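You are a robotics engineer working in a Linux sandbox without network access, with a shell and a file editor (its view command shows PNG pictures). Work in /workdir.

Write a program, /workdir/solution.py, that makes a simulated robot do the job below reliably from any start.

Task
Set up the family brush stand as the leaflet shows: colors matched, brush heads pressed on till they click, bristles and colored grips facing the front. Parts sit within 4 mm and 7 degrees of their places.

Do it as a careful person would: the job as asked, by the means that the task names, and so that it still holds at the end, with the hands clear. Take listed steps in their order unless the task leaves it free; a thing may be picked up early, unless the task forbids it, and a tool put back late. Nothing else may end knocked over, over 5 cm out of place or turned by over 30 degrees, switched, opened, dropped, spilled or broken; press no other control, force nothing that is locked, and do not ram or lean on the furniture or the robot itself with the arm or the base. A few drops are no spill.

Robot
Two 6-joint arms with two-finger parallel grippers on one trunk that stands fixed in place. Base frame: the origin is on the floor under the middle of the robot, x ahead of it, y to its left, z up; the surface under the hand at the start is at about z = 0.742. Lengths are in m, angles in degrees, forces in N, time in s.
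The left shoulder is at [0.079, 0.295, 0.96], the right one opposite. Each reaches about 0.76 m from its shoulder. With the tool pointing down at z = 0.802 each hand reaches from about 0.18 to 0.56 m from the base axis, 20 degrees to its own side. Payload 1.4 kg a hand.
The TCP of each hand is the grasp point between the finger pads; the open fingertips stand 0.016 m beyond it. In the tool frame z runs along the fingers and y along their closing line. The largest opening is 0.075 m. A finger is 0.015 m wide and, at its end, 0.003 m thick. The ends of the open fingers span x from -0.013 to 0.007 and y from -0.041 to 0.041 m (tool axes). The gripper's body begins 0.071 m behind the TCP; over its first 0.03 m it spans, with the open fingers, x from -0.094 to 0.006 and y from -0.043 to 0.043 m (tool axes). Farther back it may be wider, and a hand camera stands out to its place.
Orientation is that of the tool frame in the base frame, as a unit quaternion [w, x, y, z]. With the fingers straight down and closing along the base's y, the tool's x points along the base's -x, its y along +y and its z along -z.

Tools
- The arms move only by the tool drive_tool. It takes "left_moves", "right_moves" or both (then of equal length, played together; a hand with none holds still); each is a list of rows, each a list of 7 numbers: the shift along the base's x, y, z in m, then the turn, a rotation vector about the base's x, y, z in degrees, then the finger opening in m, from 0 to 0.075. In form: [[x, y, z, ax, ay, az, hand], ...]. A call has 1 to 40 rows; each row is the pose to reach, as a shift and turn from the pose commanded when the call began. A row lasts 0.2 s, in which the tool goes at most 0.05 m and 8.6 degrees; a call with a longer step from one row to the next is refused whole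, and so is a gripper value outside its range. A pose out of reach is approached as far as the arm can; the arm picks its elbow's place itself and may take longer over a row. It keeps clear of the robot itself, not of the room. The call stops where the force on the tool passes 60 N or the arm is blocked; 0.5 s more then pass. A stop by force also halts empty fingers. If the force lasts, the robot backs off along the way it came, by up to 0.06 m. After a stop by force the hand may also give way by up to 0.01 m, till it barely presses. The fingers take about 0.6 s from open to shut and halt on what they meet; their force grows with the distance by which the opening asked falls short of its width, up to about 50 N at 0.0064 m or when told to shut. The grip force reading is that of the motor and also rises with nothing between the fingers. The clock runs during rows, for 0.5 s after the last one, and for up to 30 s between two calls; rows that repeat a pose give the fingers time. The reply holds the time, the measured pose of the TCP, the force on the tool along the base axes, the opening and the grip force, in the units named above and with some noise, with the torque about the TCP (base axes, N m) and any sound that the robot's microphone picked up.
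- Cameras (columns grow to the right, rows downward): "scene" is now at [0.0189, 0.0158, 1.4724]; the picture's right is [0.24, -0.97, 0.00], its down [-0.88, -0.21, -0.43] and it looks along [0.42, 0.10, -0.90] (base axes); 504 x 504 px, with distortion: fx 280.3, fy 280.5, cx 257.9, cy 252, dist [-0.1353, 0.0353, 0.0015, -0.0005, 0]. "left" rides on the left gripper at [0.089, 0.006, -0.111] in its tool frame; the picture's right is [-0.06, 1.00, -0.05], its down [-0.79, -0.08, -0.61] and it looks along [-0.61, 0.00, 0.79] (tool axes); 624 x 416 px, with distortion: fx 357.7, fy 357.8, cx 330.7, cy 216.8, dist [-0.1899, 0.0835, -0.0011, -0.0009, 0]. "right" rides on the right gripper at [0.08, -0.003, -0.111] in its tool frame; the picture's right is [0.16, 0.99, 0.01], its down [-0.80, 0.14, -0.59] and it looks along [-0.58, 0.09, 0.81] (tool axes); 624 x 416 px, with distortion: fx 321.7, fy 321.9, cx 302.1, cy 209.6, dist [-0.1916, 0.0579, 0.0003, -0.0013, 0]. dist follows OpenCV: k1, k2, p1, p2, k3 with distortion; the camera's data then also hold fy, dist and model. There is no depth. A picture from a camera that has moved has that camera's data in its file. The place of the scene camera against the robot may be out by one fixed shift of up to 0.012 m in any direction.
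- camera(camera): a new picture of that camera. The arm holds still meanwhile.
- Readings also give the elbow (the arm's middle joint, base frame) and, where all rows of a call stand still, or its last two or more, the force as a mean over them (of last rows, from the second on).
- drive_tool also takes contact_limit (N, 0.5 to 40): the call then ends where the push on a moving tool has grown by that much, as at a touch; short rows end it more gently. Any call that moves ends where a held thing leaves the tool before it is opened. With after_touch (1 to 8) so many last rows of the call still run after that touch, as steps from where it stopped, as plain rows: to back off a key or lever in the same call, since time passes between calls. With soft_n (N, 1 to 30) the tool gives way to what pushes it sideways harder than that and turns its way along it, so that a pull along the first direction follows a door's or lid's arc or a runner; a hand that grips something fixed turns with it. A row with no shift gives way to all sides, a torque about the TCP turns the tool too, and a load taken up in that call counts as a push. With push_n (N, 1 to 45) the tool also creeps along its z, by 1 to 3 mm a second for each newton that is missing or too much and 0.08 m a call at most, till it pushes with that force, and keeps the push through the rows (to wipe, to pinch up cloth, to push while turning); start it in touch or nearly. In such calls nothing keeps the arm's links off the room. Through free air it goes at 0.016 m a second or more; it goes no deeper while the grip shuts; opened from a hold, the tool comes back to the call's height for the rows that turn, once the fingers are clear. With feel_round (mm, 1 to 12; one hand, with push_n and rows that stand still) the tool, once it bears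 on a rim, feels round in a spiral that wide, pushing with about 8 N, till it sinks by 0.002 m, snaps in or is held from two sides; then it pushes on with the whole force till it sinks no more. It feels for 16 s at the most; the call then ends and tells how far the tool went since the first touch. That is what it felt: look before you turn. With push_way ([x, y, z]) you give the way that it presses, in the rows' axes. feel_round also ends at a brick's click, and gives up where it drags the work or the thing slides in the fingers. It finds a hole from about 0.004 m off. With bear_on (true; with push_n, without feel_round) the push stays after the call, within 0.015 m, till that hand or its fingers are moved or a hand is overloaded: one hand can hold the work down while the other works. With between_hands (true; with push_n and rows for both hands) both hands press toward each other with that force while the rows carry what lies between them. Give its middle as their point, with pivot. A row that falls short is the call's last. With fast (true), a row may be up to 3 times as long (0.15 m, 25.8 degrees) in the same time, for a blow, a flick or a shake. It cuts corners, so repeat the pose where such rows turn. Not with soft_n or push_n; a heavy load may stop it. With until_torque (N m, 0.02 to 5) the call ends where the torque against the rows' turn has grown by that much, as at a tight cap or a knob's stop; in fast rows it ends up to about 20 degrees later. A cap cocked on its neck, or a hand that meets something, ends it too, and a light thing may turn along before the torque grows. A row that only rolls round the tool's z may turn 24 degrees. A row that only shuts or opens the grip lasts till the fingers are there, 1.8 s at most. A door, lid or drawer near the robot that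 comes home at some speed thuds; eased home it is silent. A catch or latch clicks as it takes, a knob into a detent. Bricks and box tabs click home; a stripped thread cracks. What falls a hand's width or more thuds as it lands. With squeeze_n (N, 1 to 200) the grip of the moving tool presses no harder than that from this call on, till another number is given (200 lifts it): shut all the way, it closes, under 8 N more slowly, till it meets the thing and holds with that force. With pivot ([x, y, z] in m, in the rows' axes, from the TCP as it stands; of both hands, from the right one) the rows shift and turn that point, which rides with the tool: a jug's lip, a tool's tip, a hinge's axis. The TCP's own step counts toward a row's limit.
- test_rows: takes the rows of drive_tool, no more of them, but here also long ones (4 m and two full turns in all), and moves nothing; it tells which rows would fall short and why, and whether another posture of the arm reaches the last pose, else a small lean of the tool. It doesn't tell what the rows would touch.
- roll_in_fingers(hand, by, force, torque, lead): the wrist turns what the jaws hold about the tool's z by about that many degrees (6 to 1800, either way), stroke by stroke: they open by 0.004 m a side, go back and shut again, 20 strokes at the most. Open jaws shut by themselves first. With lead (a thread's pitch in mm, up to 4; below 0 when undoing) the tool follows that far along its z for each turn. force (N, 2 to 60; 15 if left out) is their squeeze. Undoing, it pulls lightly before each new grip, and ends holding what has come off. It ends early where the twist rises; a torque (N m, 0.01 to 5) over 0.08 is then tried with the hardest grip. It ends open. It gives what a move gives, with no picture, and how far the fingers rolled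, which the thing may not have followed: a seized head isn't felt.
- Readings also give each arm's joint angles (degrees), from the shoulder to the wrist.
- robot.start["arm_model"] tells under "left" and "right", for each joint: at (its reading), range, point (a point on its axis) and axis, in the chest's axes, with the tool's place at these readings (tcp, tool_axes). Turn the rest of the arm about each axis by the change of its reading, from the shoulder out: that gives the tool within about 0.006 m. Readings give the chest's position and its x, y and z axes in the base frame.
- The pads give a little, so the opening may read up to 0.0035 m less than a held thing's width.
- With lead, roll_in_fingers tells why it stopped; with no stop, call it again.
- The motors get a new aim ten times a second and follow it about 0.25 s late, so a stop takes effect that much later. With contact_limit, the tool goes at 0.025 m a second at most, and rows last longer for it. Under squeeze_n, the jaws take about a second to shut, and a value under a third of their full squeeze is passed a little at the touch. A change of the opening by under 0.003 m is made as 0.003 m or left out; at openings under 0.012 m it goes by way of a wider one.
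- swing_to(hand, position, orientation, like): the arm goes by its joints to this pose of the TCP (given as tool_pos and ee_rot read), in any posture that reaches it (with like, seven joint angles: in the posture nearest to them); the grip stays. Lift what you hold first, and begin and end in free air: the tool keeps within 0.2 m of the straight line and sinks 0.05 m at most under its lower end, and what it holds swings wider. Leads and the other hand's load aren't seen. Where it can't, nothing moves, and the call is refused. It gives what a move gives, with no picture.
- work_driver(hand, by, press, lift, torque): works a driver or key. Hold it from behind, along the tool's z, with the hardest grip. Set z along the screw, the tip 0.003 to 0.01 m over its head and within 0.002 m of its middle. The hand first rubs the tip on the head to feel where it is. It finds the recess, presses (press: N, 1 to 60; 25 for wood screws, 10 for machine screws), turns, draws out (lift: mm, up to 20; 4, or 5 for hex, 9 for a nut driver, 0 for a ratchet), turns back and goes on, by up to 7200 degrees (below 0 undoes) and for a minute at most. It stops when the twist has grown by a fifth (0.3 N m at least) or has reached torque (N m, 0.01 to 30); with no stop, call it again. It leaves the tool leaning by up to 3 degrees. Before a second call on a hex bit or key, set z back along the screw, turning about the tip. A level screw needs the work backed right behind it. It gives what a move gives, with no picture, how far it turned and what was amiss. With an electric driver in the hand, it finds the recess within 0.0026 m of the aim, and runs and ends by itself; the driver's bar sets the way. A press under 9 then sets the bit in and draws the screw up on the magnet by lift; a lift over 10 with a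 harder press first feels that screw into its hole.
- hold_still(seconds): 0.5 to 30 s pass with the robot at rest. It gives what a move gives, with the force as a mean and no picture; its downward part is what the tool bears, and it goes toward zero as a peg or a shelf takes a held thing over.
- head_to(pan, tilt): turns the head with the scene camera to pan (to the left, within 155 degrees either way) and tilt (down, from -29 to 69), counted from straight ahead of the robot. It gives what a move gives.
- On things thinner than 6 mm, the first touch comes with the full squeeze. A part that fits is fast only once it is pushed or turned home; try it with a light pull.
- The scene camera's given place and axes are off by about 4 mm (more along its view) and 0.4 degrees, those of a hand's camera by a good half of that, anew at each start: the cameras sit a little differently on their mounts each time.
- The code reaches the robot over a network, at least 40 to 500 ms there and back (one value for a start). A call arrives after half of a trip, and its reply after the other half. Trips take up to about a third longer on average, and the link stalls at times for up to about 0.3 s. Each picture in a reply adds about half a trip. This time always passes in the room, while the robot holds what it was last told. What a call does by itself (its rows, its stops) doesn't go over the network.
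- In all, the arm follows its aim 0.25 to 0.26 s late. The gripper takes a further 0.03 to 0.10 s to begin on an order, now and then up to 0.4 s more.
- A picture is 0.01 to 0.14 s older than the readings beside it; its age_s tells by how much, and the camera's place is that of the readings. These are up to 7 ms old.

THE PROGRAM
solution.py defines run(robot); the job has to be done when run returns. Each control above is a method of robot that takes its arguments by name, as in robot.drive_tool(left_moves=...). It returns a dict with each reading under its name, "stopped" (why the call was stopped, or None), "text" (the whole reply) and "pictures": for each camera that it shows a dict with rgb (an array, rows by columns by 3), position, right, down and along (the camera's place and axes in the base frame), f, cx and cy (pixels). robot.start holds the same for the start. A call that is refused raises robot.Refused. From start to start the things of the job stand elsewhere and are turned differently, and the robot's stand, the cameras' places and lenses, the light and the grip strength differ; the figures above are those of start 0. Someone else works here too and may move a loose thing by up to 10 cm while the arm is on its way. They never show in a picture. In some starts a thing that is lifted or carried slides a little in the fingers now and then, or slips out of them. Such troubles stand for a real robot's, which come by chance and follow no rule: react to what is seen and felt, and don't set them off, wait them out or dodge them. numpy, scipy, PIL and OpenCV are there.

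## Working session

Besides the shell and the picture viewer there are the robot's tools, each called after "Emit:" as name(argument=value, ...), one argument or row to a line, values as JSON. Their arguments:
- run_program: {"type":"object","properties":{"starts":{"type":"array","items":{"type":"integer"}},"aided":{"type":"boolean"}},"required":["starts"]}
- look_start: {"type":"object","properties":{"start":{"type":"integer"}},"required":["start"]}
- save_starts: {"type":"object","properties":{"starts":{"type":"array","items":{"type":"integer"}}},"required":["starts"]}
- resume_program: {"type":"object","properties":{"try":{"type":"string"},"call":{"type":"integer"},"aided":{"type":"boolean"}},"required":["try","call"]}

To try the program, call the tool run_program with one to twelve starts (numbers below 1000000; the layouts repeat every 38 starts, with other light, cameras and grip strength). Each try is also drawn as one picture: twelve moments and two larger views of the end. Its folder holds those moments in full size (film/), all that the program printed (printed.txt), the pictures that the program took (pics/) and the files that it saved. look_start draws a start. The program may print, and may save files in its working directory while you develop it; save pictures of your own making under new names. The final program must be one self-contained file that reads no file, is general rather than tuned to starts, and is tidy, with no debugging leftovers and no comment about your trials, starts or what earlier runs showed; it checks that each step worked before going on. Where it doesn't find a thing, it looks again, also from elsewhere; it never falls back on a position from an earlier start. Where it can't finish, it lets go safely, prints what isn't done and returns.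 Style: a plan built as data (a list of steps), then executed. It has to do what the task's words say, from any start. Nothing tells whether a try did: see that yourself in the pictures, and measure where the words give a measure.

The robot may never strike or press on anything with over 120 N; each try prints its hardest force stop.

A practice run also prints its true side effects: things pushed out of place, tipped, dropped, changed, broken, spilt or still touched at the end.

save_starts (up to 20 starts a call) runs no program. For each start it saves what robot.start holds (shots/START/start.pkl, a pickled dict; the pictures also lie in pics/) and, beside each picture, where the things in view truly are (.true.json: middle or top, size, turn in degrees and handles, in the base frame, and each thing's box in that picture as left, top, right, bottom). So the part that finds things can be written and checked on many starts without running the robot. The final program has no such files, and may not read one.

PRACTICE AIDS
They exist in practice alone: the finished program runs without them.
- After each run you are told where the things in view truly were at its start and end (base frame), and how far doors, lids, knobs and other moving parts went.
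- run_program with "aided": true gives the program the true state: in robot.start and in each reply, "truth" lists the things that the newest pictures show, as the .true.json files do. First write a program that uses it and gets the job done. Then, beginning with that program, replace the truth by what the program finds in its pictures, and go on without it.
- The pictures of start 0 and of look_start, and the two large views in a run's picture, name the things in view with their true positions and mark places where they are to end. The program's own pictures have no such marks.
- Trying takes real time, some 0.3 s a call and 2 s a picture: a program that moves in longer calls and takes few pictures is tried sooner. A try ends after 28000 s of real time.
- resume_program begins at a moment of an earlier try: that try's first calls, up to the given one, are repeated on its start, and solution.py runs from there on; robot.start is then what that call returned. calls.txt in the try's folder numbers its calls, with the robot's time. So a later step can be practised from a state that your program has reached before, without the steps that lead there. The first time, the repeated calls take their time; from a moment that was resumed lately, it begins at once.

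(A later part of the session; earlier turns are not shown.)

```bash
cd /workdir && cat src/p9_skills.py | tail -n +420; cat src/pa_plan.py; cat tmp/dev.py
```

```text
        for thing in self.world.named(*kinds):
            if not self.recognise(thing):
                thing.pass_to(None)
                thing.known = False
            self.fit(thing, self.seats[thing])
        for thing in self.world.named(*kinds):
            if abs(self.seats[thing].turn_left(thing)) > 7:
                raise Trouble(f'the {thing.name} does not face the front')

    def put_aside(self, thing):
        """Stands the held thing on the nearest free spot that its hand can reach, or puts it back."""
        arm, world, grasp = thing.holder, self.world, self.last_grasp
        for place in sorted(free_spots(world, thing), key=lambda place: norm(place - thing.place())):
            spots = pose(place) @ turn(2, np.arange(0, 360, 10))
            tools = spots @ inverse(thing.local())
            margin = np.min([joint_margin(arm.solve(shift(z=up) @ tools)) for up in (0, LIFT)], 0)
            merit = np.minimum(margin, clearance(world, shift(z=8) @ tools, hand_balls(arm), grasp.opening))
            if merit.max() > 3:
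                self.stand_on(thing, spots[(merit + 0.01 * margin).argmax()])
                return
        self.stand_on(thing, self.taken_from)

    def recover(self, seat=None):
        """Gets the hand empty and free after something has gone wrong."""
        if not self.last_grasp:
            return
        thing = self.last_grasp.arm.held
        if thing and self.still_held():
            thing.holder.rise(LIFT)
            self.put_aside(thing)
            return
        self.release()
        if thing and seat and norm(thing.place()[:2] - seat.pose()[:2, 3]) < 12:
            home = shift(z=FIT_LENGTH * (thing.kind == 'head')) @ seat.pose()
            thing.put(pose(home[:3, 3]) @ turn(2, yaw(thing.pose())), [3, 3, 5, 2, 2, 10])
            thing.missed = 3
        elif thing:
            thing.known = False

    def give_up(self):
        """Lets go safely and takes the hands away."""
        for action in (self.recover, self.clear_hands):
            try:
                action()
            except (Trouble, self.robot.Refused) as trouble:
                print(f'The hands may not be clear, because {trouble}.')


# ---------------------------------------------------------------- the job

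PLAN = [
    ('find the stand and the parts', 'survey', []),
    ('floss into its slot', 'assemble', [('floss', 'stand', (SLOT, 0, DECK))]),
    ('saucer into its circle', 'assemble', [('saucer', 'stand', (CIRCLE, 0, DECK))]),
    ('cup onto the saucer', 'assemble', [('cup', 'saucer', (0, 0, SAUCER_FLOOR))]),
    ('handles into their sockets, grips to the front', 'assemble',
     [(f'{colour} handle', 'stand', (SOCKETS[colour], 0, DECK)) for colour in COLOURS]),
    ('rings onto their handles', 'assemble',
     [(f'{colour} ring', f'{colour} handle', (0, 0, SHOULDER)) for colour in COLOURS]),
    ('grips still to the front', 'check', ['handle']),
    ('heads pressed on, bristles to the front', 'assemble',
     [('head', f'{colour} handle', (0, 0, COLLAR)) for colour in COLOURS]),
    ('everything still in place', 'check', ['handle', 'head', 'ring', 'floss', 'saucer', 'cup']),
    ('hands clear', 'clear_hands', []),
]


def run(robot):
    worker = Worker(robot)
    for number, (_, action, arguments) in enumerate(PLAN):
        try:
            getattr(worker, action)(*arguments)
        except (Trouble, robot.Refused) as trouble:
            print(f'Stopped because {trouble}. Not done:', '; '.join(step[0] for step in PLAN[number:]))
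            worker.give_up()
            return

import sys, pickle, time, traceback
np.set_printoptions(precision=2, suppress=True, linewidth=220)
class Spy:
    def __init__(s, robot):
        s.r=robot; s.start=dict(robot.start); s.now=[]; s.t=0
        if len(s.start.get('pictures',{}))<3: s.start['pictures']=pickle.load(open('/workdir/shots/0/start.pkl','rb'))['pictures']
        s.Refused=robot.Refused; s.log=[('start',{},robot.start)]; s.keep(robot.start); s.last=None
    def keep(s,o):
        s.now=o.get('truth',[]); s.t=o.get('time_s',s.t)
    def __getattr__(s,name):
        def call(**kw):
            o=s.last=getattr(s.r,name)(**kw); s.log.append((name,kw,{**o,'pictures':list(o.get('pictures',()))})); s.keep(o)
            for l in o['text'].splitlines():
                if any(k in l.lower() for k in('sound','click','thud','heard','slip','microphone')): print('   ##',len(s.log)-1,l[:200])
            if o.get('stopped'): print('   ## stopped',len(s.log)-1,o['stopped'])
            return o
        return call
    def dump(s): pickle.dump(s.log,open('calls.pkl','wb'))
KIND={'stand':'stand','tray':'tray','handle':'handle','head':'head','ring':'ring','saucer':'saucer','cup':'cup','box':'floss'}
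def true_of(t,truth):
    c=[x for x in truth if 'size' in x and KIND.get(x['name'].split()[-1])==t.kind and (not t.colour or x['name'].startswith(t.colour))]
    return min(c,key=lambda x:norm(true_pose(x)[:3,3]-t.place())) if c and t.base is not None else None
def nearest(w,t,truth):
    x=true_of(t,truth)
    return np.r_[t.middle()-true_pose(x)[:3,3]-(x['foot_top_z'][1]-x['foot_top_z'][0])*500*UP,wrap(yaw(t.pose())-x['yaw'],SYMMETRY[t.kind]) if t.kind in SYMMETRY else 0] if x else None
def true_pose(t):
    k=KIND.get(t['name'].split()[-1]); T=pose(np.r_[t['centre'][:2],t['foot_top_z'][0]]*1000)@turn(2,t['yaw'])
    return T@shift(0,1.5) if k=='head' else T
def from_truth(w,truth,noise=3):
    for t in truth:
        k=KIND.get(t['name'].split()[-1])
        if not k or 'size' not in t: continue
        c=t['name'].split()[0]; th=w.add(k,c if c in COLOURS else None); T=true_pose(t); th.true=t
        lv=0.03 if k in('stand','tray') else 0.2
        th.put(T,[noise,noise,20,lv,lv,2])
        z0=[x for x in truth if 'stand' in x['name']][0]['foot_top_z'][0]
        w.state.x[w.table_slot]=z0*1000
        w.rest(th)
def overlay(w,pic,matches,name=None,S=2):
    im=cv2.resize(pic.rgb[...,::-1].astype(np.uint8),None,fx=S,fy=S,interpolation=cv2.INTER_CUBIC)
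    cs,_=cv2.findContours(cv2.resize(pic.blocked,None,fx=S,fy=S).astype(np.uint8),cv2.RETR_LIST,cv2.CHAIN_APPROX_SIMPLE); cv2.drawContours(im,cs,-1,(0,255,255),1)
    for t,m in matches.items():
        if hasattr(m,'outline'):
            for u in m.outline.lay(m.view)[0]: cv2.circle(im,tuple(int(k) for k in ((u+.5)*S-.5)*8),8,(255,0,255) if m.good else (0,0,255),-1,cv2.LINE_AA,3)
    if pic.camera.arm: im=im[::-1,::-1].copy()
    if name: cv2.putText(im,name,(5,25),0,0.8,(0,255,255),2); cv2.imwrite(name+'.jpg',im,[1,80])
    return im
def brief(ms): return ' '.join(f"{t.name.replace(' ','')}{'' if m.good else '!'}({m.count},{m.quality:.2f},{m.score:.2f},{m.surprise:.0f})" for t,m in ms.items())
def fmt(v): return '['+' '.join(f'{x:.1f}' for x in v)+']' if v is not None else '-'
Plain=Worker
class Debug(Plain):
    def __init__(s,robot):
        global K; K=s
        sys.stdout=open('out.txt','w',buffering=1); s.spy=Spy(robot); s.focus=[]; s.seat=None; s.seen={}; super().__init__(s.spy); w=s.world
        shoot,find,widely=w.shoot,w.find,w.match_widely
        def shoot2(cam):
            snap=snapshot(w,s); p=shoot(cam); pickle.dump((snap,s.spy.last['pictures'][cam.name],cam.name,s.spy.now),open(f's{s.n():03d}.pkl','wb'))
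            for x in s.spy.now:
                if 'size' in x and x['name']!='brush head': s.seen[x['name']]=x
                elif 'size' in x: s.seen[tuple(np.round(np.array(x['centre'])*40))]=x
            return p
        def find2(p,t,*a,**k):
            m=find(p,t,*a,**k)
            if m: print('   found',s.n(),t.name,f'{m.merit:.2f}',fmt(t.place()),fmt(nearest(w,t,s.spy.now)))
            return m
        def widely2(p,t,m,*a):
            r=widely(p,t,m,*a)
            if r is not m and t.kind!='tray': print('    wide',t.name,f'{m.merit:.2f},{m.surprise:.0f}->{r.merit:.2f}',fmt(difference(r.view,r.start)))
            return r
        w.shoot,w.find,w.match_widely=shoot2,find2,widely2
    def n(s): return len(s.spy.log)-1
    def look(s,arm):
        ms=super().look(arm); f=[t for t in s.focus if t.base is not None]
        print('   ',s.n(),arm.side[0],brief({t:m for t,m in ms.items() if t in f or not m.good and m.share>.5 and m.count>30 and t.kind!='tray'}),*[fmt(nearest(s.world,t,s.spy.now)) for t in f],s.rel())
        return ms
    def rel(s):
        if len(s.focus)<2: return ''
        t,b=s.focus; r='est'+fmt(difference(t.pose(),s.seat.pose())); x,y=true_of(t,s.spy.now),true_of(b,s.spy.now)
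        if x and y: r+=' true'+fmt(difference(true_pose(x),true_pose(y)@s.seat.offset)[[0,1,2,5]])+f" tilt {x['tilt']},{y['tilt']}"
        return r
    def survey(s):
        super().survey(); print('SURVEY',s.n(),*[f"{t.name.replace(' ','')}{t.seen}{fmt(nearest(s.world,t,list(s.seen.values())))}" for t in s.world.things])
    def grasp(s,t,g):
        s.focus=[t]; print(' grasp',s.n(),t.name,g.arm.side,'pitch',round(np.arccos(-g.tool[2,2])/RAD),'z',round(g.tool[2,3]),'q',fmt(g.arm.solve(t.pose()@g.tool)),f'doubt {t.doubt():.1f}'); super().grasp(t,g)
        print('   gap',round(g.arm.gap,1),'in hand',fmt(difference(inverse(t.local()),g.tool)))
    def insert(s,t,seat):
        s.focus=[t,seat.bearer]; s.seat=seat; print(' insert',s.n(),t.name,f'ending {yaw(seat.offset):.0f},{tilt(seat.offset):.0f}'); return super().insert(t,seat)
    def sink(s,t,seat,h,*a,**k):
        r=super().sink(t,seat,h,*a,**k)
        if not r: print('  BLOCKED',s.n(),t.name,f'{seat.height(t):.1f} for {h}')
        return r
    def twist(s,t,a): print(' twist',s.n(),t.name,round(a,1)); return super().twist(t,a)
    def stand_on(s,t,p): print(' stand_on',s.n(),t.name,fmt(p[:3,3])); return super().stand_on(t,p)
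    def inspect(s,t,*a,**k):
        s.focus=[t]; print('  inspect',t.name,f'doubt {t.doubt():.1f}'); return super().inspect(t,*a,**k)
    def work_on(s,t,seat):
        try: r=super().work_on(t,seat)
        except Trouble as e: print('TROUBLE',s.n(),e,[f.name for f in traceback.extract_tb(e.__traceback__)][1:]); raise
        if r: s.focus=[t,seat.bearer]; s.seat=seat; print('DONE',s.n(),f'{s.spy.t:.0f}s',t.name,s.rel()); s.focus=[]
        return r
Worker=Debug; plain_run=run
def run(robot):
    try: plain_run(robot)
    except Exception: traceback.print_exc(file=sys.stdout); raise
    finally: K.spy.dump()

def plain(o): return {k:(v.copy() if isinstance(v,np.ndarray) else v) for k,v in vars(o).items() if isinstance(v,(np.ndarray,int,float,str,bool,np.number,np.bool_)) or v is None}
def snapshot(w,k=None):
    d=dict(state=plain(w.state),w=plain(w),ov=plain(w.overview),arms={s:(plain(a),plain(a.camera)) for s,a in w.arms.items()},things=[(plain(t),t.holder and (t.holder.side if isinstance(t.holder,Arm) else w.things.index(t.holder)),len(t.solids)) for t in w.things])
    if k: d['seats']={w.things.index(t):(w.things.index(s.bearer),s.offset) for t,s in k.seats.items()}; d['parked']=[a.side for a in k.parked]; g=k.last_grasp; d['grasp']=g and (g.arm.side,g.tool,g.width,g.back)
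    return d
def load_into(w,d,k=None):
    for p,h,*n in d['things']:
        t=w.add(p['kind'],p['colour']); t.known=True; vars(t).update({k:v for k,v in p.items() if k not in('radius','height')})
        if t.kind=='tray' and n and n[0]>1: t.set_shape(fittings('handle' if n[0]==4 else 'head')+shape('tray',None))
    vars(w.state).update(d['state']); vars(w).update(d['w']); vars(w.overview).update(d['ov'])
    for s,(a,c) in d['arms'].items(): vars(w.arms[s]).update(a); vars(w.arms[s].camera).update(c)
    for t,(p,h,*_) in zip(w.things,d['things']):
        if h in w.arms: t.holder=w.arms[h]; t.holder.held=t
        elif h is not None: t.holder=w.things[h]
    if k:
        k.seats={w.things[t]:Seat(w.things[b],o) for t,(b,o) in d['seats'].items()}; k.parked={w.arms[s] for s in d['parked']}; g=d['grasp']; k.last_grasp=g and Grasp(w.arms[g[0]],*g[1:])
```

Emit:
run_program(
  starts=[0,2,13,26,1,4,5,6],
  aided=true,
)

```text
start 0: the program ran to its end; ended at 173 s after 68 calls; force stops 0; side effects: none; picture: runs/025_start0/film.png
truly, at the start (base frame, m): family brush stand middle [0.48, 0.104, 0.763], turned -88.0 degrees; pink toothbrush handle middle [0.41, 0.433, 0.83], turned 68.0 degrees; pink ring middle [0.416, -0.157, 0.75], turned 30.0 degrees; blue toothbrush handle middle [0.417, 0.373, 0.83], turned 4.0 degrees; blue ring middle [0.455, -0.221, 0.75], turned 125.0 degrees; green toothbrush handle middle [0.423, 0.314, 0.83], turned 24.0 degrees; green ring middle [0.41, -0.222, 0.75], turned -144.0 degrees; floss box middle [0.35, 0.494, 0.765], turned -61.0 degrees; gray drip saucer middle [0.332, -0.185, 0.753], turned -151.0 degrees; yellow rinsing cup middle [0.312, 0.346, 0.786], turned 98.0 degrees; brush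 head middle [0.478, -0.116, 0.783], turned -92.0 degrees; brush head middle [0.476, -0.174, 0.783], turned -89.0 degrees; brush head middle [0.469, -0.257, 0.783], turned -103.0 degrees; handle tray middle [0.352, 0.366, 0.75], turned -84.0 degrees; brush head tray middle [0.399, -0.187, 0.754], turned -98.0 degrees; toothbrush leaflet middle [0.739, 0.13, 0.874], turned -80.0 degrees
truly, at the end (base frame, m): family brush stand middle [0.48, 0.104, 0.763], turned -88.0 degrees; pink toothbrush handle middle [0.41, 0.433, 0.83], turned 68.0 degrees; pink ring middle [0.416, -0.157, 0.75], turned 30.0 degrees; blue toothbrush handle middle [0.417, 0.373, 0.83], turned 4.0 degrees; blue ring middle [0.455, -0.221, 0.75], turned 125.0 degrees; green toothbrush handle middle [0.423, 0.314, 0.83], turned 24.0 degrees; green ring middle [0.41, -0.222, 0.75], turned -144.0 degrees; floss box middle [0.482, 0.065, 0.789], turned -88.0 degrees; gray drip saucer middle [0.332, -0.185, 0.753], turned -151.0 degrees; yellow rinsing cup middle [0.312, 0.346, 0.786], turned 98.0 degrees; brush head middle [0.478, -0.116, 0.783], turned -92.0 degrees; brush head middle [0.476, -0.174, 0.783], turned -89.0 degrees; brush head middle [0.469, -0.257, 0.783], turned -103.0 degrees; handle tray middle [0.352, 0.366, 0.75], turned -84.0 degrees; brush head tray middle [0.399, -0.187, 0.754], turned -98.0 degrees; blue pajama top middle [0.516, 0.641, 0.771], its own corners (two of the hem, then the upper outer ends) [[0.54, 0.653, 0.754], [0.516, 0.659, 0.743], [0.445, 0.72, 0.743], [0.556, 0.545, 0.757]], the middle of its top edge [0.468, 0.616, 0.743], 22% lying open

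start 2: the program ran to its end; ended at 209 s after 93 calls; force stops 0; side effects: none; picture: runs/025_start2/film.png
truly, at the start (base frame, m): family brush stand middle [0.498, 0.17, 0.761], turned -8.0 degrees; pink toothbrush handle middle [0.497, 0.281, 0.828], turned 111.0 degrees; pink ring middle [0.346, -0.332, 0.744], turned 26.0 degrees; blue toothbrush handle middle [0.518, 0.399, 0.828], turned -121.0 degrees; blue ring middle [0.375, -0.129, 0.748], turned -12.0 degrees; green toothbrush handle middle [0.507, 0.34, 0.828], turned 75.0 degrees; green ring middle [0.402, -0.343, 0.744], turned 107.0 degrees; floss box middle [0.431, 0.407, 0.767], turned -98.0 degrees; gray drip saucer middle [0.296, -0.227, 0.751], turned 167.0 degrees; yellow rinsing cup middle [0.386, 0.322, 0.784], turned 47.0 degrees; brush head middle [0.433, -0.158, 0.784], turned -154.0 degrees; brush head middle [0.424, -0.217, 0.784], turned -152.0 degrees; brush head middle [0.384, -0.275, 0.78], turned -117.0 degrees; brush head tray middle [0.36, -0.208, 0.752], turned -99.0 degrees; handle tray middle [0.443, 0.352, 0.748], turned -100.0 degrees
truly, at the end (base frame, m): family brush stand middle [0.498, 0.17, 0.761], turned -8.0 degrees; pink toothbrush handle middle [0.497, 0.281, 0.828], turned 111.0 degrees; pink ring middle [0.346, -0.332, 0.744], turned 26.0 degrees; blue toothbrush handle middle [0.518, 0.399, 0.828], turned -121.0 degrees; blue ring middle [0.375, -0.129, 0.748], turned -12.0 degrees; green toothbrush handle middle [0.507, 0.34, 0.828], turned 75.0 degrees; green ring middle [0.402, -0.343, 0.744], turned 107.0 degrees; floss box middle [0.538, 0.164, 0.787], turned 172.0 degrees; gray drip saucer middle [0.296, -0.227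, 0.751], turned 167.0 degrees; yellow rinsing cup middle [0.386, 0.322, 0.784], turned 47.0 degrees; brush head middle [0.433, -0.158, 0.784], turned -154.0 degrees; brush head middle [0.424, -0.217, 0.784], turned -152.0 degrees; brush head middle [0.384, -0.275, 0.78], turned -117.0 degrees; handle tray middle [0.443, 0.352, 0.748], turned -100.0 degrees; brush head tray middle [0.36, -0.208, 0.752], turned -99.0 degrees

start 13: the program ran to its end; ended at 1181 s after 705 calls; force stops 0; side effects: none; picture: runs/025_start13/film.png
truly, at the start (base frame, m): family brush stand middle [0.557, 0.024, 0.754], turned -135.0 degrees; pink toothbrush handle middle [0.551, 0.32, 0.821], turned -30.0 degrees; pink ring middle [0.485, -0.33, 0.741], turned 23.0 degrees; blue toothbrush handle middle [0.539, 0.378, 0.821], turned -150.0 degrees; blue ring middle [0.461, -0.223, 0.741], turned -54.0 degrees; green toothbrush handle middle [0.564, 0.261, 0.821], turned -74.0 degrees; green ring middle [0.447, -0.324, 0.741], turned 110.0 degrees; floss box middle [0.462, 0.345, 0.76], turned 15.0 degrees; gray drip saucer middle [0.55, -0.403, 0.741], turned -93.0 degrees; yellow rinsing cup middle [0.451, 0.274, 0.778], turned -27.0 degrees; brush head middle [0.556, -0.179, 0.774], turned -86.0 degrees; brush head middle [0.54, -0.258, 0.778], turned -86.0 degrees; brush head middle [0.544, -0.318, 0.778], turned -86.0 degrees; handle tray middle [0.488, 0.306, 0.741], turned -78.0 degrees; brush head tray middle [0.476, -0.263, 0.745], turned -86.0 degrees
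truly, at the end (base frame, m): family brush stand middle [0.559, 0.022, 0.754], turned -133.0 degrees; pink toothbrush handle middle [0.636, 0.103, 0.841], turned -131.0 degrees; pink ring middle [0.717, -0.159, 0.737], turned -64.0 degrees; blue toothbrush handle middle [0.599, 0.065, 0.841], turned -134.0 degrees; blue ring middle [0.461, -0.222, 0.741], turned -54.0 degrees; green toothbrush handle middle [0.564, 0.028, 0.841], turned -135.0 degrees; green ring middle [0.447, -0.322, 0.741], turned 110.0 degrees; floss box middle [0.531, -0.008, 0.78], turned 47.0 degrees; gray drip saucer middle [0.487, -0.053, 0.765], turned -4.0 degrees; yellow rinsing cup middle [0.485, -0.052, 0.802], turned -57.0 degrees; brush head middle [0.556, -0.177, 0.774], turned -86.0 degrees; brush head middle [0.54, -0.257, 0.778], turned -86.0 degrees; brush head middle [0.544, -0.317, 0.778], turned -86.0 degrees; handle tray middle [0.484, 0.306, 0.741], turned -78.0 degrees; brush head tray middle [0.476, -0.261, 0.745], turned -86.0 degrees

start 26: the program ran to its end; ended at 198 s after 97 calls; force stops 0; side effects: none; picture: runs/025_start26/film.png
truly, at the start (base frame, m): family brush stand middle [0.471, 0.021, 0.762], turned -30.0 degrees; pink toothbrush handle middle [0.494, 0.364, 0.829], turned 5.0 degrees; pink ring middle [0.42, -0.278, 0.749], turned -135.0 degrees; blue toothbrush handle middle [0.482, 0.306, 0.829], turned 62.0 degrees; blue ring middle [0.396, -0.213, 0.749], turned -99.0 degrees; green toothbrush handle middle [0.47, 0.247, 0.829], turned 10.0 degrees; green ring middle [0.347, -0.371, 0.745], turned 153.0 degrees; floss box middle [0.418, 0.329, 0.768], turned -37.0 degrees; gray drip saucer middle [0.342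, -0.265, 0.752], turned -44.0 degrees; yellow rinsing cup middle [0.352, 0.287, 0.785], turned -79.0 degrees; brush head middle [0.48, -0.2, 0.786], turned -89.0 degrees; brush head middle [0.481, -0.26, 0.786], turned -89.0 degrees; brush head middle [0.481, -0.32, 0.786], turned -89.0 degrees; brush head tray middle [0.417, -0.261, 0.753], turned -89.0 degrees; handle tray middle [0.418, 0.319, 0.749], turned -102.0 degrees
truly, at the end (base frame, m): family brush stand middle [0.471, 0.021, 0.762], turned -30.0 degrees; pink toothbrush handle middle [0.494, 0.364, 0.829], turned 5.0 degrees; pink ring middle [0.42, -0.278, 0.749], turned -135.0 degrees; blue toothbrush handle middle [0.482, 0.306, 0.829], turned 62.0 degrees; blue ring middle [0.396, -0.213, 0.749], turned -99.0 degrees; green toothbrush handle middle [0.47, 0.247, 0.829], turned 10.0 degrees; green ring middle [0.347, -0.371, 0.745], turned 153.0 degrees; floss box middle [0.506, 0.001, 0.788], turned 149.0 degrees; gray drip saucer middle [0.342, -0.265, 0.752], turned -44.0 degrees; yellow rinsing cup middle [0.352, 0.287, 0.785], turned -79.0 degrees; brush head middle [0.48, -0.2, 0.786], turned -89.0 degrees; brush head middle [0.481, -0.26, 0.786], turned -89.0 degrees; brush head middle [0.481, -0.32, 0.786], turned -89.0 degrees; handle tray middle [0.418, 0.319, 0.749], turned -102.0 degrees; brush head tray middle [0.417, -0.261, 0.753], turned -89.0 degrees; blue pajama top middle [0.598, 0.571, 0.77], its own corners (two of the hem, then the upper outer ends) [[0.622, 0.582, 0.753], [0.599, 0.59, 0.742], [0.532, 0.655, 0.742], [0.631, 0.473, 0.756]], the middle of its top edge [0.548, 0.55, 0.742], 22% lying open

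start 1: the program ran to its end; ended at 340 s after 146 calls; force stops 0; side effects: none; picture: runs/025_start1/film.png
truly, at the start (base frame, m): family brush stand middle [0.565, 0.154, 0.755], turned -89.0 degrees; pink toothbrush handle middle [0.506, 0.475, 0.822], turned -59.0 degrees; pink ring middle [0.481, -0.152, 0.742], turned -152.0 degrees; blue toothbrush handle middle [0.515, 0.416, 0.822], turned -123.0 degrees; blue ring middle [0.489, -0.09, 0.742], turned -52.0 degrees; green toothbrush handle middle [0.525, 0.357, 0.822], turned -24.0 degrees; green ring middle [0.493, -0.248, 0.742], turned -63.0 degrees; floss box middle [0.421, 0.442, 0.761], turned -123.0 degrees; gray drip saucer middle [0.428, -0.16, 0.746], turned 7.0 degrees; yellow rinsing cup middle [0.408, 0.385, 0.778], turned 22.0 degrees; brush head middle [0.545, -0.121, 0.779], turned -97.0 degrees; brush head middle [0.538, -0.181, 0.779], turned -64.0 degrees; brush head middle [0.524, -0.228, 0.775], turned -109.0 degrees; handle tray middle [0.451, 0.406, 0.742], turned -81.0 degrees; brush head tray middle [0.475, -0.173, 0.746], turned -97.0 degrees
truly, at the end (base frame, m): family brush stand middle [0.565, 0.155, 0.755], turned -89.0 degrees; pink toothbrush handle middle [0.506, 0.475, 0.822], turned -59.0 degrees; pink ring middle [0.481, -0.152, 0.742], turned -152.0 degrees; blue toothbrush handle middle [0.515, 0.416, 0.822], turned -123.0 degrees; blue ring middle [0.489, -0.09, 0.742], turned -52.0 degrees; green toothbrush handle middle [0.525, 0.357, 0.822], turned -24.0 degrees; green ring middle [0.493, -0.248, 0.742], turned -63.0 degrees; floss box middle [0.565, 0.114, 0.781], turned -89.0 degrees; gray drip saucer middle [0.428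, -0.16, 0.746], turned 7.0 degrees; yellow rinsing cup middle [0.408, 0.385, 0.778], turned 22.0 degrees; brush head middle [0.545, -0.121, 0.779], turned -97.0 degrees; brush head middle [0.538, -0.181, 0.779], turned -64.0 degrees; brush head middle [0.524, -0.228, 0.775], turned -109.0 degrees; handle tray middle [0.451, 0.406, 0.742], turned -81.0 degrees; brush head tray middle [0.475, -0.173, 0.746], turned -97.0 degrees

start 4: the program ran to its end; ended at 165 s after 75 calls; force stops 0; side effects: none; picture: runs/025_start4/film.png
truly, at the start (base frame, m): family brush stand middle [0.559, 0.076, 0.758], turned 160.0 degrees; pink toothbrush handle middle [0.513, 0.289, 0.825], turned 33.0 degrees; pink ring middle [0.423, -0.296, 0.745], turned 20.0 degrees; blue toothbrush handle middle [0.529, 0.408, 0.825], turned 11.0 degrees; blue ring middle [0.511, -0.171, 0.745], turned 54.0 degrees; green toothbrush handle middle [0.521, 0.348, 0.825], turned -19.0 degrees; green ring middle [0.469, -0.29, 0.745], turned 88.0 degrees; floss box middle [0.549, 0.481, 0.76], turned -72.0 degrees; gray drip saucer middle [0.444, -0.237, 0.749], turned -136.0 degrees; yellow rinsing cup middle [0.399, 0.324, 0.781], turned 9.0 degrees; brush head middle [0.534, -0.149, 0.778], turned -65.0 degrees; brush head middle [0.558, -0.236, 0.778], turned -87.0 degrees; brush head middle [0.576, -0.277, 0.782], turned -81.0 degrees; handle tray middle [0.457, 0.356, 0.745], turned -97.0 degrees; brush head tray middle [0.504, -0.228, 0.749], turned -81.0 degrees
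truly, at the end (base frame, m): family brush stand middle [0.559, 0.076, 0.758], turned 160.0 degrees; pink toothbrush handle middle [0.513, 0.289, 0.825], turned 33.0 degrees; pink ring middle [0.423, -0.296, 0.745], turned 20.0 degrees; blue toothbrush handle middle [0.529, 0.408, 0.825], turned 11.0 degrees; blue ring middle [0.511, -0.171, 0.745], turned 54.0 degrees; green toothbrush handle middle [0.521, 0.348, 0.825], turned -19.0 degrees; green ring middle [0.469, -0.29, 0.745], turned 88.0 degrees; floss box middle [0.521, 0.089, 0.784], turned 160.0 degrees; gray drip saucer middle [0.444, -0.237, 0.749], turned -136.0 degrees; yellow rinsing cup middle [0.399, 0.324, 0.781], turned 9.0 degrees; brush head middle [0.534, -0.149, 0.778], turned -65.0 degrees; brush head middle [0.558, -0.236, 0.778], turned -87.0 degrees; brush head middle [0.576, -0.277, 0.782], turned -81.0 degrees; handle tray middle [0.457, 0.356, 0.745], turned -97.0 degrees; brush head tray middle [0.504, -0.228, 0.749], turned -81.0 degrees

start 5: the program ran to its end; ended at 238 s after 100 calls; force stops 0; side effects: none; picture: runs/025_start5/film.png
truly, at the start (base frame, m): family brush stand middle [0.409, 0.081, 0.763], turned 128.0 degrees; pink toothbrush handle middle [0.328, 0.445, 0.83], turned -156.0 degrees; pink ring middle [0.47, -0.307, 0.746], turned -94.0 degrees; blue toothbrush handle middle [0.36, 0.329, 0.83], turned -179.0 degrees; blue ring middle [0.383, -0.133, 0.75], turned 139.0 degrees; green toothbrush handle middle [0.344, 0.387, 0.83], turned 79.0 degrees; green ring middle [0.362, -0.202, 0.75], turned -52.0 degrees; floss box middle [0.223, 0.492, 0.765], turned 17.0 degrees; gray drip saucer middle [0.321, -0.172, 0.754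], turned -99.0 degrees; yellow rinsing cup middle [0.236, 0.34, 0.787], turned 173.0 degrees; brush head middle [0.432, -0.124, 0.787], turned -87.0 degrees; brush head middle [0.425, -0.211, 0.783], turned -68.0 degrees; brush head middle [0.44, -0.257, 0.783], turned -89.0 degrees; brush head tray middle [0.372, -0.186, 0.754], turned -87.0 degrees; handle tray middle [0.281, 0.37, 0.75], turned -75.0 degrees; toothbrush leaflet middle [0.696, 0.148, 0.875], turned -67.0 degrees
truly, at the end (base frame, m): family brush stand middle [0.409, 0.081, 0.763], turned 128.0 degrees; pink toothbrush handle middle [0.328, 0.445, 0.83], turned -156.0 degrees; pink ring middle [0.47, -0.307, 0.746], turned -94.0 degrees; blue toothbrush handle middle [0.36, 0.329, 0.83], turned -179.0 degrees; blue ring middle [0.383, -0.133, 0.75], turned 139.0 degrees; green toothbrush handle middle [0.344, 0.387, 0.83], turned 79.0 degrees; green ring middle [0.362, -0.202, 0.75], turned -52.0 degrees; floss box middle [0.384, 0.113, 0.789], turned -52.0 degrees; gray drip saucer middle [0.321, -0.172, 0.754], turned -99.0 degrees; yellow rinsing cup middle [0.236, 0.34, 0.787], turned 173.0 degrees; brush head middle [0.432, -0.124, 0.787], turned -87.0 degrees; brush head middle [0.425, -0.211, 0.783], turned -68.0 degrees; brush head middle [0.44, -0.257, 0.783], turned -89.0 degrees; handle tray middle [0.281, 0.37, 0.75], turned -75.0 degrees; blue pajama top middle [0.479, 0.648, 0.772], its own corners (two of the hem, then the upper outer ends) [[0.503, 0.66, 0.754], [0.479, 0.666, 0.744], [0.409, 0.728, 0.744], [0.518, 0.552, 0.758]], the middle of its top edge [0.431, 0.623, 0.744], 22% lying open; brush head tray middle [0.372, -0.186, 0.754], turned -87.0 degrees

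start 6: the program ran to its end; ended at 268 s after 127 calls; force stops 0; side effects: none; picture: runs/025_start6/film.png
truly, at the start (base frame, m): family brush stand middle [0.438, 0.124, 0.761], turned -63.0 degrees; pink toothbrush handle middle [0.406, 0.415, 0.828], turned -91.0 degrees; pink ring middle [0.364, -0.11, 0.748], turned -67.0 degrees; blue toothbrush handle middle [0.398, 0.475, 0.828], turned 107.0 degrees; blue ring middle [0.381, -0.191, 0.748], turned 71.0 degrees; green toothbrush handle middle [0.415, 0.356, 0.828], turned 30.0 degrees; green ring middle [0.338, -0.248, 0.748], turned 91.0 degrees; floss box middle [0.257, 0.423, 0.767], turned 91.0 degrees; gray drip saucer middle [0.324, -0.148, 0.752], turned -31.0 degrees; yellow rinsing cup middle [0.293, 0.352, 0.784], turned -4.0 degrees; brush head middle [0.431, -0.107, 0.781], turned -75.0 degrees; brush head middle [0.423, -0.189, 0.785], turned -97.0 degrees; brush head middle [0.423, -0.233, 0.781], turned -98.0 degrees; brush head tray middle [0.36, -0.181, 0.752], turned -97.0 degrees; handle tray middle [0.342, 0.406, 0.748], turned -82.0 degrees
truly, at the end (base frame, m): family brush stand middle [0.438, 0.124, 0.761], turned -63.0 degrees; pink ring middle [0.364, -0.11, 0.748], turned -67.0 degrees; blue toothbrush handle middle [0.398, 0.475, 0.828], turned 107.0 degrees; blue ring middle [0.381, -0.191, 0.748], turned 71.0 degrees; green ring middle [0.338, -0.248, 0.748], turned 91.0 degrees; gray drip saucer middle [0.324, -0.148, 0.752], turned -31.0 degrees; brush head middle [0.431, -0.107, 0.781], turned -75.0 degrees; brush head middle [0.423, -0.189, 0.785], turned -97.0 degrees; brush head middle [0.423, -0.233, 0.781], turned -98.0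 degrees; brush head tray middle [0.36, -0.181, 0.752], turned -97.0 degrees; toothbrush leaflet middle [0.734, 0.076, 0.873], turned -98.0 degrees
```

```bash
cd /workdir; for d in runs/025_*; do echo == $d; grep -hE 'TROUBLE|BLOCKED|DONE|##|Stopped|Error|twist|stand_on' $d/out.txt | cut -c1-170 | uniq | head -40; done
```

```text
== runs/025_start0
DONE 67 145s floss est[-0.0 0.4 0.1 -0.0 -0.0 0.2] true[0.6 1.0 0.0 0.0] tilt 0,0
TROUBLE 67 neither hand can bring the saucer to its place ['work_on', 'advance', 'plan_carry']
Stopped because neither hand can bring the saucer to its place. Not done: saucer into its circle; cup onto the saucer; handles into their sockets, grips to the front; rin
== runs/025_start1
DONE 145 314s floss est[-0.4 -0.3 0.0 -1.6 -0.0 179.9] true[-0.7 -1.0 0.0 0.0] tilt 0,0
TROUBLE 145 neither hand can bring the saucer to its place ['work_on', 'advance', 'plan_carry']
Stopped because neither hand can bring the saucer to its place. Not done: saucer into its circle; cup onto the saucer; handles into their sockets, grips to the front; rin
== runs/025_start13
DONE 80 162s floss est[-0.2 0.1 0.0 0.0 -0.3 180.0] true[0.3 -0.7 0.0 180.0] tilt 0,0
DONE 129 236s saucer est[-0.2 0.1 0.1 0.0 -0.2 126.3] true[0.2 -0.2 0.0 130.0] tilt 0,0
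DONE 163 288s cup est[-1.3 0.7 -0.0 -0.0 -0.0 14.9] true[-1.0 1.0 0.3 -53.0] tilt 0,0
 twist 194 pink handle -44.0
DONE 216 370s pink handle est[-0.5 0.1 -0.1 -0.0 -0.0 0.5] true[-0.4 -0.9 0.0 3.0] tilt 0,0
DONE 263 437s blue handle est[-0.4 -0.4 -0.1 -0.0 -0.0 0.5] true[-0.9 -0.9 0.0 -1.0] tilt 0,0
DONE 305 497s green handle est[0.1 0.3 0.1 0.0 0.0 0.4] true[-0.5 0.1 0.0 -2.0] tilt 0,0
 stand_on 317 pink ring [395.0 10.0 736.2]
  BLOCKED 385 pink ring 28.4 for 23
  BLOCKED 415 pink ring 30.9 for 23
  BLOCKED 440 pink ring 28.2 for 23
  BLOCKED 533 pink ring 28.1 for 23
  BLOCKED 551 pink ring 28.7 for 23
  BLOCKED 570 pink ring 28.9 for 23
  BLOCKED 582 pink ring 28.9 for 23
  BLOCKED 591 pink ring 28.9 for 23
  BLOCKED 607 pink ring 28.5 for 23
  BLOCKED 623 pink ring 3.7 for 0
   ## 625 heard: thud
TROUBLE 704 neither hand can bring the pink ring to its place ['work_on', 'advance', 'plan_carry']
Stopped because neither hand can bring the pink ring to its place. Not done: rings onto their handles; grips still to the front; heads pressed on, bristles to the front; 
== runs/025_start2
DONE 92 179s floss est[0.1 -0.2 0.0 -0.0 -0.0 179.7] true[0.4 -0.4 0.0 180.0] tilt 0,0
TROUBLE 92 neither hand can bring the saucer to its place ['work_on', 'advance', 'plan_carry']
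Stopped because neither hand can bring the saucer to its place. Not done: saucer into its circle; cup onto the saucer; handles into their sockets, grips to the front; rin
== runs/025_start26
 stand_on 41 floss [335.0 -20.0 743.6]
DONE 96 171s floss est[0.1 -0.2 0.0 -0.0 -0.1 179.7] true[0.4 -0.0 0.0 179.0] tilt 0,0
TROUBLE 96 neither hand can bring the saucer to its place ['work_on', 'advance', 'plan_carry']
Stopped because neither hand can bring the saucer to its place. Not done: saucer into its circle; cup onto the saucer; handles into their sockets, grips to the front; rin
== runs/025_start4
DONE 74 138s floss est[-0.3 -0.2 0.1 -0.0 0.0 0.2] true[-0.4 -0.7 0.0 0.0] tilt 0,0
TROUBLE 74 neither hand can bring the saucer to its place ['work_on', 'advance', 'plan_carry']
Stopped because neither hand can bring the saucer to its place. Not done: saucer into its circle; cup onto the saucer; handles into their sockets, grips to the front; rin
== runs/025_start5
DONE 99 215s floss est[-0.0 -0.1 0.0 1.0 -0.3 -179.8] true[-0.4 0.5 0.0 180.0] tilt 0,0
TROUBLE 99 neither hand can bring the saucer to its place ['work_on', 'advance', 'plan_carry']
Stopped because neither hand can bring the saucer to its place. Not done: saucer into its circle; cup onto the saucer; handles into their sockets, grips to the front; rin
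== runs/025_start6
Stopped because the pink ring is nowhere to be seen. Not done: find the stand and the parts; floss into its slot; saucer into its circle; cup onto the saucer; handles int
```

```bash
cd /workdir && cat src/p8_planning.py
```

```text
# ---------------------------------------------------------------- planning

class Hold:
    """How a kind of thing is held, how deep it sits in its place and how much play it has there.

    heights maps those of the fingertips over the thing's foot to a cost. widths maps the hand's
    azimuth against the thing to the thing's width; a round thing has one width for all azimuths.
    """

    def __init__(self, heights, widths, squeeze, depth, play, bite=0, leans=(0,)):
        self.heights, self.squeeze, self.bite, self.leans = heights, squeeze, bite, leans
        self.depth, self.play = depth, play
        self.widths = widths if isinstance(widths, dict) else dict.fromkeys(np.arange(0, 360, 7.5), widths)


HOLDS = {'floss': Hold({24: 0, 33: 2}, {0: 44, 90: 18, 180: 44, 270: 18}, squeeze=15, depth=12, play=0.8),
         'saucer': Hold({6: 0}, 56, squeeze=12, depth=5, play=0.5),
         'cup': Hold({56: 0}, 55, squeeze=10, depth=12, play=2, bite=3),
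         'handle': Hold({55: 0, 72: 0, 88: 0}, 28, squeeze=30, depth=18, play=0.5, bite=6),
         'ring': Hold({0.8: 0}, 18, squeeze=10, depth=30, play=0.4, leans=(0, 5, 10, 15)),
         'head': Hold({6: 0, 14: 3}, 14, squeeze=25, depth=22, play=0.2)}
PITCHES = np.arange(0, 91, 5)
FINGER_ROOM, TRAVEL_ROOM, LIFT, HOVER = 8, 28, 32, 14


def hand_balls(arm):
    """Rows of x, y, z, radius and finger side for balls that cover the hand, with its fingers shut."""
    balls = []
    for z in (15, 8, 0, -11.6, -22, -32, -42, -55, -69):
        back, thick = (np.interp(-z, -FINGER[:, 0], FINGER[:, k]) for k in (1, 2))
        radius = thick / 2
        for x in np.linspace(FINGER_FRONT - 0.6 * radius, back + 0.6 * radius, 3 if z > 5 else 5):
            balls += [(x, side * radius, min(z, 14), radius, side) for side in (1, -1)]
    balls += [(x, y, -86, 18, 0) for x in (-81, -56, -31, -6) for y in (-30, 0, 30)]
    balls += [(-44, 0, z, 33, 0) for z in (-115, -140, -166, -195)]
    lens = carry(arm.camera.local(), [0, 0, -5])
    return np.array(balls + [(*lens, 20, 0)] + [(x, lens[1], -125, 13, 0) for x in (5, 30, 55)])


def thing_balls(thing, frame):
    """Balls that cover a thing at that pose."""
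    if thing.height > 3 * thing.radius:
        points, radius = np.outer(np.linspace(thing.radius / 2, thing.height - thing.radius, 12), UP), thing.radius
    else:
        points, radius = on_round(*grid(np.arange(0, 360, 30), [thing.radius], [0, thing.height])), 0
    return np.c_[carry(frame, points), np.tile([radius, 0], (len(points), 1))]


def clearance(world, tools, balls, gaps, ignore=None, over=None):
    """The least distance between the hand and anything else, for each of the tool's poses.

    With over, only what stands higher than that counts, and the rims of the trays.
    """
    local = balls[:, :3] + np.multiply.outer(np.multiply.outer(gaps, balls[:, 4]), [0, 0.5, 0])
    points = carry(tools, local)
    room = points[..., 2] - (0 if over else world.table() + world.unknown_height(points))
    for thing in world.located():
        if thing is not ignore and not thing.in_hand():
            frame = thing.pose()
            near = norm(points - thing.middle()) < np.hypot(1.42 * thing.radius, thing.height / 2) + 70
            inside = carry(inverse(frame), points[near])
            for solid in thing.bodies:
                low = over and upright(frame) and carry(frame @ solid.at, solid.high)[2] < over
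                if not low or thing.kind == 'tray':
                    room[near] = np.minimum(room[near], solid.distance(inside, TRAY_RIM if low else 0))
    return (room - balls[:, 3]).min(-1)


def viewpoint(world, arm, target, distance, azimuth, pitch):
    """The free pose of the tool that comes nearest to that view of the target, and how far it falls short."""
    farther, aside, steeper = grid([0, -40, 20, 45, 80, 130, 200], np.arange(-180, 180, 12), np.arange(0, 71, 10) - pitch)
    axes = aim(azimuth + aside, pitch + steeper)
    sight = carry(arm.camera.local(), np.outer(distance + farther, unit(np.array([0, -0.22, 1]))))
    tools = pose(target) @ axes @ shift(*-sight.T)
    shortfall = (farther / 50) ** 2 + (aside / 30) ** 2 + (steeper / 20) ** 2
    reached = np.nonzero(joint_margin(arm.solve(tools)) > 3)[0]
    free = reached[clearance(world, tools[reached], hand_balls(arm), 75) > 22] if len(reached) else ()
    return min(((shortfall[k], tools[k]) for k in free), key=lambda item: item[0], default=(np.inf, None))


def route(world, arm, goal, opening):
    """Joint angles to pass through on the way to goal, so that the hand keeps away from everything."""
    balls = np.vstack([hand_balls(arm)] + ([thing_balls(arm.held, arm.held.local())] if arm.held else []))
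    gap, ends = max(arm.gap, opening), links(arm.side, [arm.q, goal])[-1]
    end_rooms = clearance(world, ends, balls, gap)

    def cost(a, b):
        length = norm(np.subtract(b, a) * [9, 9, 6, 4, 3, 2])
        tools = links(arm.side, np.linspace(a, b, int(length / 18) + 3))[-1]
        from_ends = norm(tools[:, None, :3, 3] - ends[:, :3, 3])
        wanted = np.minimum((end_rooms - 2 + 0.2 * from_ends).min(1), TRAVEL_ROOM)
        return length + 40 + 20 * max((wanted - clearance(world, tools, balls, gap)).max(), 0) ** 2, length

    direct, length = cost(arm.q, goal)
    if direct < length + 100:
        return [goal]
    vias = []
    for tool in (ends[0], ends[1], links(arm.side, (arm.q + goal) / 2)[-1]):
        outward = unit((tool[:3, 3] - shoulder(arm.side)) * [1, 1, 0])
        for up, back, lean in zip(*grid([20, 70, 130, 200], [0, 70, 160], [0, 25])):
            q = arm.solve(nudge(tool, np.r_[up * UP - back * outward, lean * np.cross(outward, UP)]))
            if joint_margin(q) > 1:
                vias.append(q)
    leaving, arriving = ([cost(end, via)[0] for via in vias] for end in (arm.q, goal))
    choices = [(direct, [goal])] + [(a + b, [via, goal]) for a, b, via in zip(leaving, arriving, vias)]
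    if min(total for total, _ in choices) > length + 500:
        heights = links(arm.side, vias)[-1][:, 2, 3] if vias else 0
        firsts, seconds = (np.argsort(costs - 3 * heights)[:7] for costs in (leaving, arriving))
        choices += [(leaving[i] + cost(vias[i], vias[j])[0] + arriving[j], [vias[i], vias[j], goal])
                    for i in firsts for j in seconds]
    total, path = min(choices, key=lambda choice: choice[0])
    if total > length + 7000:
        raise Trouble('there is no free way for the hand')
    return path


class Grasps:
    """All the ways for an arm to hold a thing at a given pose, with a cost for each.

    The arrays run over azimuth (against the thing), pitch and height. With reverse, the hand
    comes from the thing's foot.
    """

    def __init__(self, world, arm, thing, frame, lift, reverse=False):
        hold = HOLDS[thing.kind]
        self.arm, self.azimuths = arm, np.array(list(hold.widths))
        azimuth, pitch, height = np.meshgrid(self.azimuths, PITCHES, list(hold.heights), indexing='ij')
        self.widths = np.array(list(hold.widths.values()))[:, None, None] + 0 * pitch
        self.grasps = (turn(2, azimuth) @ shift(hold.bite * np.sin(pitch * RAD), 0, height + 8 * reverse)
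                       @ turn(0, 180 * reverse) @ aim(0, pitch)
                       @ shift(-np.interp(pitch, [0, 45], [1.4, 6.4]), 0, -FINGER[0, 0]))
        self.backs = np.minimum((thing.radius + 22) / np.sin(np.maximum(pitch, 1) * RAD),
                                (thing.height - height + max(hold.depth, 22)) / np.cos(pitch * RAD))
        tools = frame @ self.grasps
        stations = [tools, tools @ shift(z=-self.backs / 2), tools @ shift(z=-self.backs), shift(z=lift) @ tools]
        angles = [arm.solve(station) for station in stations]
        margin = np.min([joint_margin(q) for q in angles], 0)
        self.costs = np.full(pitch.shape, np.inf)
        chosen = (margin > 1.5) & (np.abs(tools[..., 2, 1]) < 0.3) & (tools[..., 2, 2] < 0.05)
        if chosen.any():
            balls, gaps = hand_balls(arm), np.minimum(self.widths[chosen] + 2 * FINGER_ROOM, 75)
            tips = (balls[:, 2] > -5) & (balls[:, 4] != 0)
            floor = frame[2, 3] if upright(frame) else world.table() + world.support(frame[:3, 3])
            room = np.min([clearance(world, station[chosen], balls[~tips], gaps, thing) for station in stations]
                          + [clearance(world, tools[chosen], balls[tips], gaps - less, thing, floor + 5.5) + less / 8
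                             for less in (0, FINGER_ROOM, 2 * FINGER_ROOM)], 0)
            body = balls[balls[:, 4] == 0]
            own = np.min([solid.distance(carry(self.grasps[chosen], body[:, :3])) - body[:, 3]
                          for solid in thing.bodies], (0, 2))
            room, q = np.minimum(room, own + 3), angles[0][chosen]
            stretch = np.maximum(65 - np.min(angles, 0)[chosen, 2], 0)
            self.costs[chosen] = np.where(room > 0.5, 60 / np.clip(room, 0.5, 16) ** 1.5 + 6 / margin[chosen]
                                          + (stretch / 15) ** 2 + ((q[:, 4] - 90) / 50) ** 2 + (q[:, 5] / 90) ** 2
                                          + ((pitch[chosen] - 20) / 50) ** 2, np.inf)
            self.costs += list(hold.heights.values())

    def pick(self, index):
        return Grasp(self.arm, self.grasps[index], self.widths[index], self.backs[index])


class Grasp:
    """The tool's pose in the thing's frame, the width between the fingers and the length of the approach."""

    def __init__(self, arm, tool, width, back):
        self.arm, self.tool, self.width, self.back = arm, tool, width, back
        self.opening = min(width + 2 * FINGER_ROOM, 75)


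class Transfers:
    """The best ways to carry a thing between two poses, one for each turn that it may be left with."""

    def __init__(self, thing, here, there):
        self.here, self.turns = here, here.azimuths
        self.costs, self.picks = np.full(len(self.turns), np.inf), {}
        for k in np.nonzero(here.widths[:, 0, 0] == here.widths[0, 0, 0])[0]:
            for lean in HOLDS[thing.kind].leans:
                skip = lean // PITCHES[1]
                costs = here.costs[:, :len(PITCHES) - skip] + np.roll(there.costs, -k, 0)[:, skip:] + 0.9 * lean
                if costs.min() < self.costs[k]:
                    self.costs[k], self.picks[k] = costs.min(), (np.unravel_index(costs.argmin(), costs.shape), lean)

    def pick(self, k):
        """The grasp, and the thing's pose against its goal at the end."""
        index, lean = self.picks[k]
        azimuth = self.turns[index[0]]
        return self.here.pick(index), turn(2, azimuth + self.turns[k]) @ turn(1, -lean) @ turn(2, -azimuth)


def turning_cost(thing, angles):
    left = np.abs(wrap(angles, SYMMETRY[thing.kind])) if thing.kind in SYMMETRY else 0 * angles
    return np.where(left > 1, np.inf if thing.kind == 'floss' else 3.5 + left / 25, 0)


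def inland(world, points):
    """How far each point lies inside the area that the trays and the stand span, where the table is sure to be."""
    corners = [carry(thing.pose(), thing.bodies[-1].high * np.c_[(*grid([1, -1], [1, -1], [0]),)])[:, :2]
               for thing in world.located() if thing.kind in ('tray', 'stand')]
    hull = cv2.convexHull(np.vstack(corners).astype(np.float32))
    return np.array([cv2.pointPolygonTest(hull, (x, y), True) for x, y, _ in points])


def free_spots(world, thing):
    """Level places with room for the thing; the roomiest come first."""
    others, spots = [other for other in world.located() if other is not thing], []
    places = np.c_[(*grid(np.arange(200, 650, 15), np.arange(-500, 500, 15), [world.table()]),)]
    for place in places[inland(world, places) > thing.radius + 10]:
        levels = world.support(place + on_round(np.arange(0, 360, 60), thing.radius + 20, 0))
        if not np.ptp(levels) and levels[0] < DECK:
            spot = place + levels[0] * UP
            room = min(solid.distance(carry(inverse(other.pose()), spot + 10 * UP)) for other in others
                       for solid in other.bodies[:-1 if other.kind == 'tray' else None])
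            spots += [(room, spot)] * int(room > thing.radius + 20)
    apart = []
    for _, spot in sorted(spots, key=lambda item: -item[0]):
        if all(norm(spot - other) > 65 for other in apart):
            apart.append(spot)
    return apart


def standing_poses(world, thing):
    return [pose(place) @ turn(2, angle) for place in free_spots(world, thing)
            for angle in range(0, 180, 20 if thing.kind == 'floss' else 180)]


def lying_poses(world, thing):
    """Free poses to lay a fallen thing down in, so that it can be taken from another side."""
    poses, balls = [], thing_balls(thing, np.eye(4))
    for place in [] if upright(thing.pose()) else free_spots(world, thing):
        for frame in pose(place) @ turn(2, np.arange(0, 360, 45)) @ lying(thing):
            points = carry(frame, balls[:, :3])
            if (not np.ptp(world.support(points)) and inland(world, points).min() > 15
                    and clearance(world, frame, balls, 0, thing, place[2] + 5.5) > 8):
                poses.append(frame)
    return poses[::len(poses) // 60 + 1]


class Stop:
    """A pose of a thing on its way. onward is the cost of the rest of the way, for each turn that it may have there."""

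    def __init__(self, world, thing, frame, lift=LIFT):
        self.thing, self.frame, self.onward = thing, frame, np.inf
        self.grasps = {(arm, reverse): Grasps(world, arm, thing, frame, lift, reverse)
                       for arm in world.arms.values() for reverse in {False, not upright(frame)}}

    def ways(self, stops):
        """For each stop and way to hold the thing: the costs by its turn here and by what is added, and the transfers."""
        for stop in stops:
            for key in self.grasps.keys() & stop.grasps.keys():
                if max(self.grasps[key].costs.min(), stop.grasps[key].costs.min(), np.min(stop.onward)) < np.inf:
                    transfers = Transfers(self.thing, self.grasps[key], stop.grasps[key])
                    turns = np.arange(len(transfers.turns))
                    yield transfers.costs + stop.onward.take(turns[:, None] + turns, mode='wrap'), transfers, stop


def plan_carry(world, thing, goal):
    """How to carry the thing toward goal: the grasp, the ending, and the spot to set it down at first, if any."""
    start, end = Stop(world, thing, thing.pose()), Stop(world, thing, goal, HOLDS[thing.kind].depth + HOVER)
    end.onward = turning_cost(thing, np.array(list(HOLDS[thing.kind].widths)))
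    # A head has to stand somewhere first, to be turned the right way.
    stops = [end] if upright(start.frame) or thing.kind != 'head' else []
    options = list(start.ways(stops))
    for poses, following in ((standing_poses, [end]), (lying_poses, stops)):
        if min((costs[0].min() for costs, _, _ in options), default=np.inf) > (16 if poses is standing_poses else 45):
            added = [Stop(world, thing, frame) for frame in poses(world, thing)]
            for stop in added:
                for costs, _, _ in stop.ways(following):
                    stop.onward = np.minimum(stop.onward, costs.min(1) + 5)
            stops += added
            options += start.ways(added)
    costs, transfers, stop = min(options, key=lambda option: option[0][0].min(), default=([[np.inf]], None, None))
    if np.min(costs[0]) == np.inf:
        raise Trouble(f'neither hand can bring the {thing.name} to its place')
    return *transfers.pick(costs[0].argmin()), None if stop is end else stop.frame


def plan_stroke(world, thing, angle):
    """The best grasp to turn a thing in its place toward angle, and how far it can turn it."""
    way, best = int(np.sign(angle)), (0, None, 0)
    for arm in world.arms.values():
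        grasps = Grasps(world, arm, thing, thing.pose(), 3)
        costs, step = grasps.costs, grasps.azimuths[1]
        for count in range(1, int(abs(angle) / step) + 2):
            costs = np.maximum(costs, np.roll(grasps.costs, -way * count, 0))
            amount = min(count * step, abs(angle))
            worth = 1 / np.ceil(abs(angle) / amount) / (costs.min() + 4)
            if worth > best[0]:
                best = (worth, grasps.pick(np.unravel_index(costs.argmin(), costs.shape)), way * amount)
    if not best[1]:
        raise Trouble(f'neither hand can turn the {thing.name}')
    return best[1:]
```

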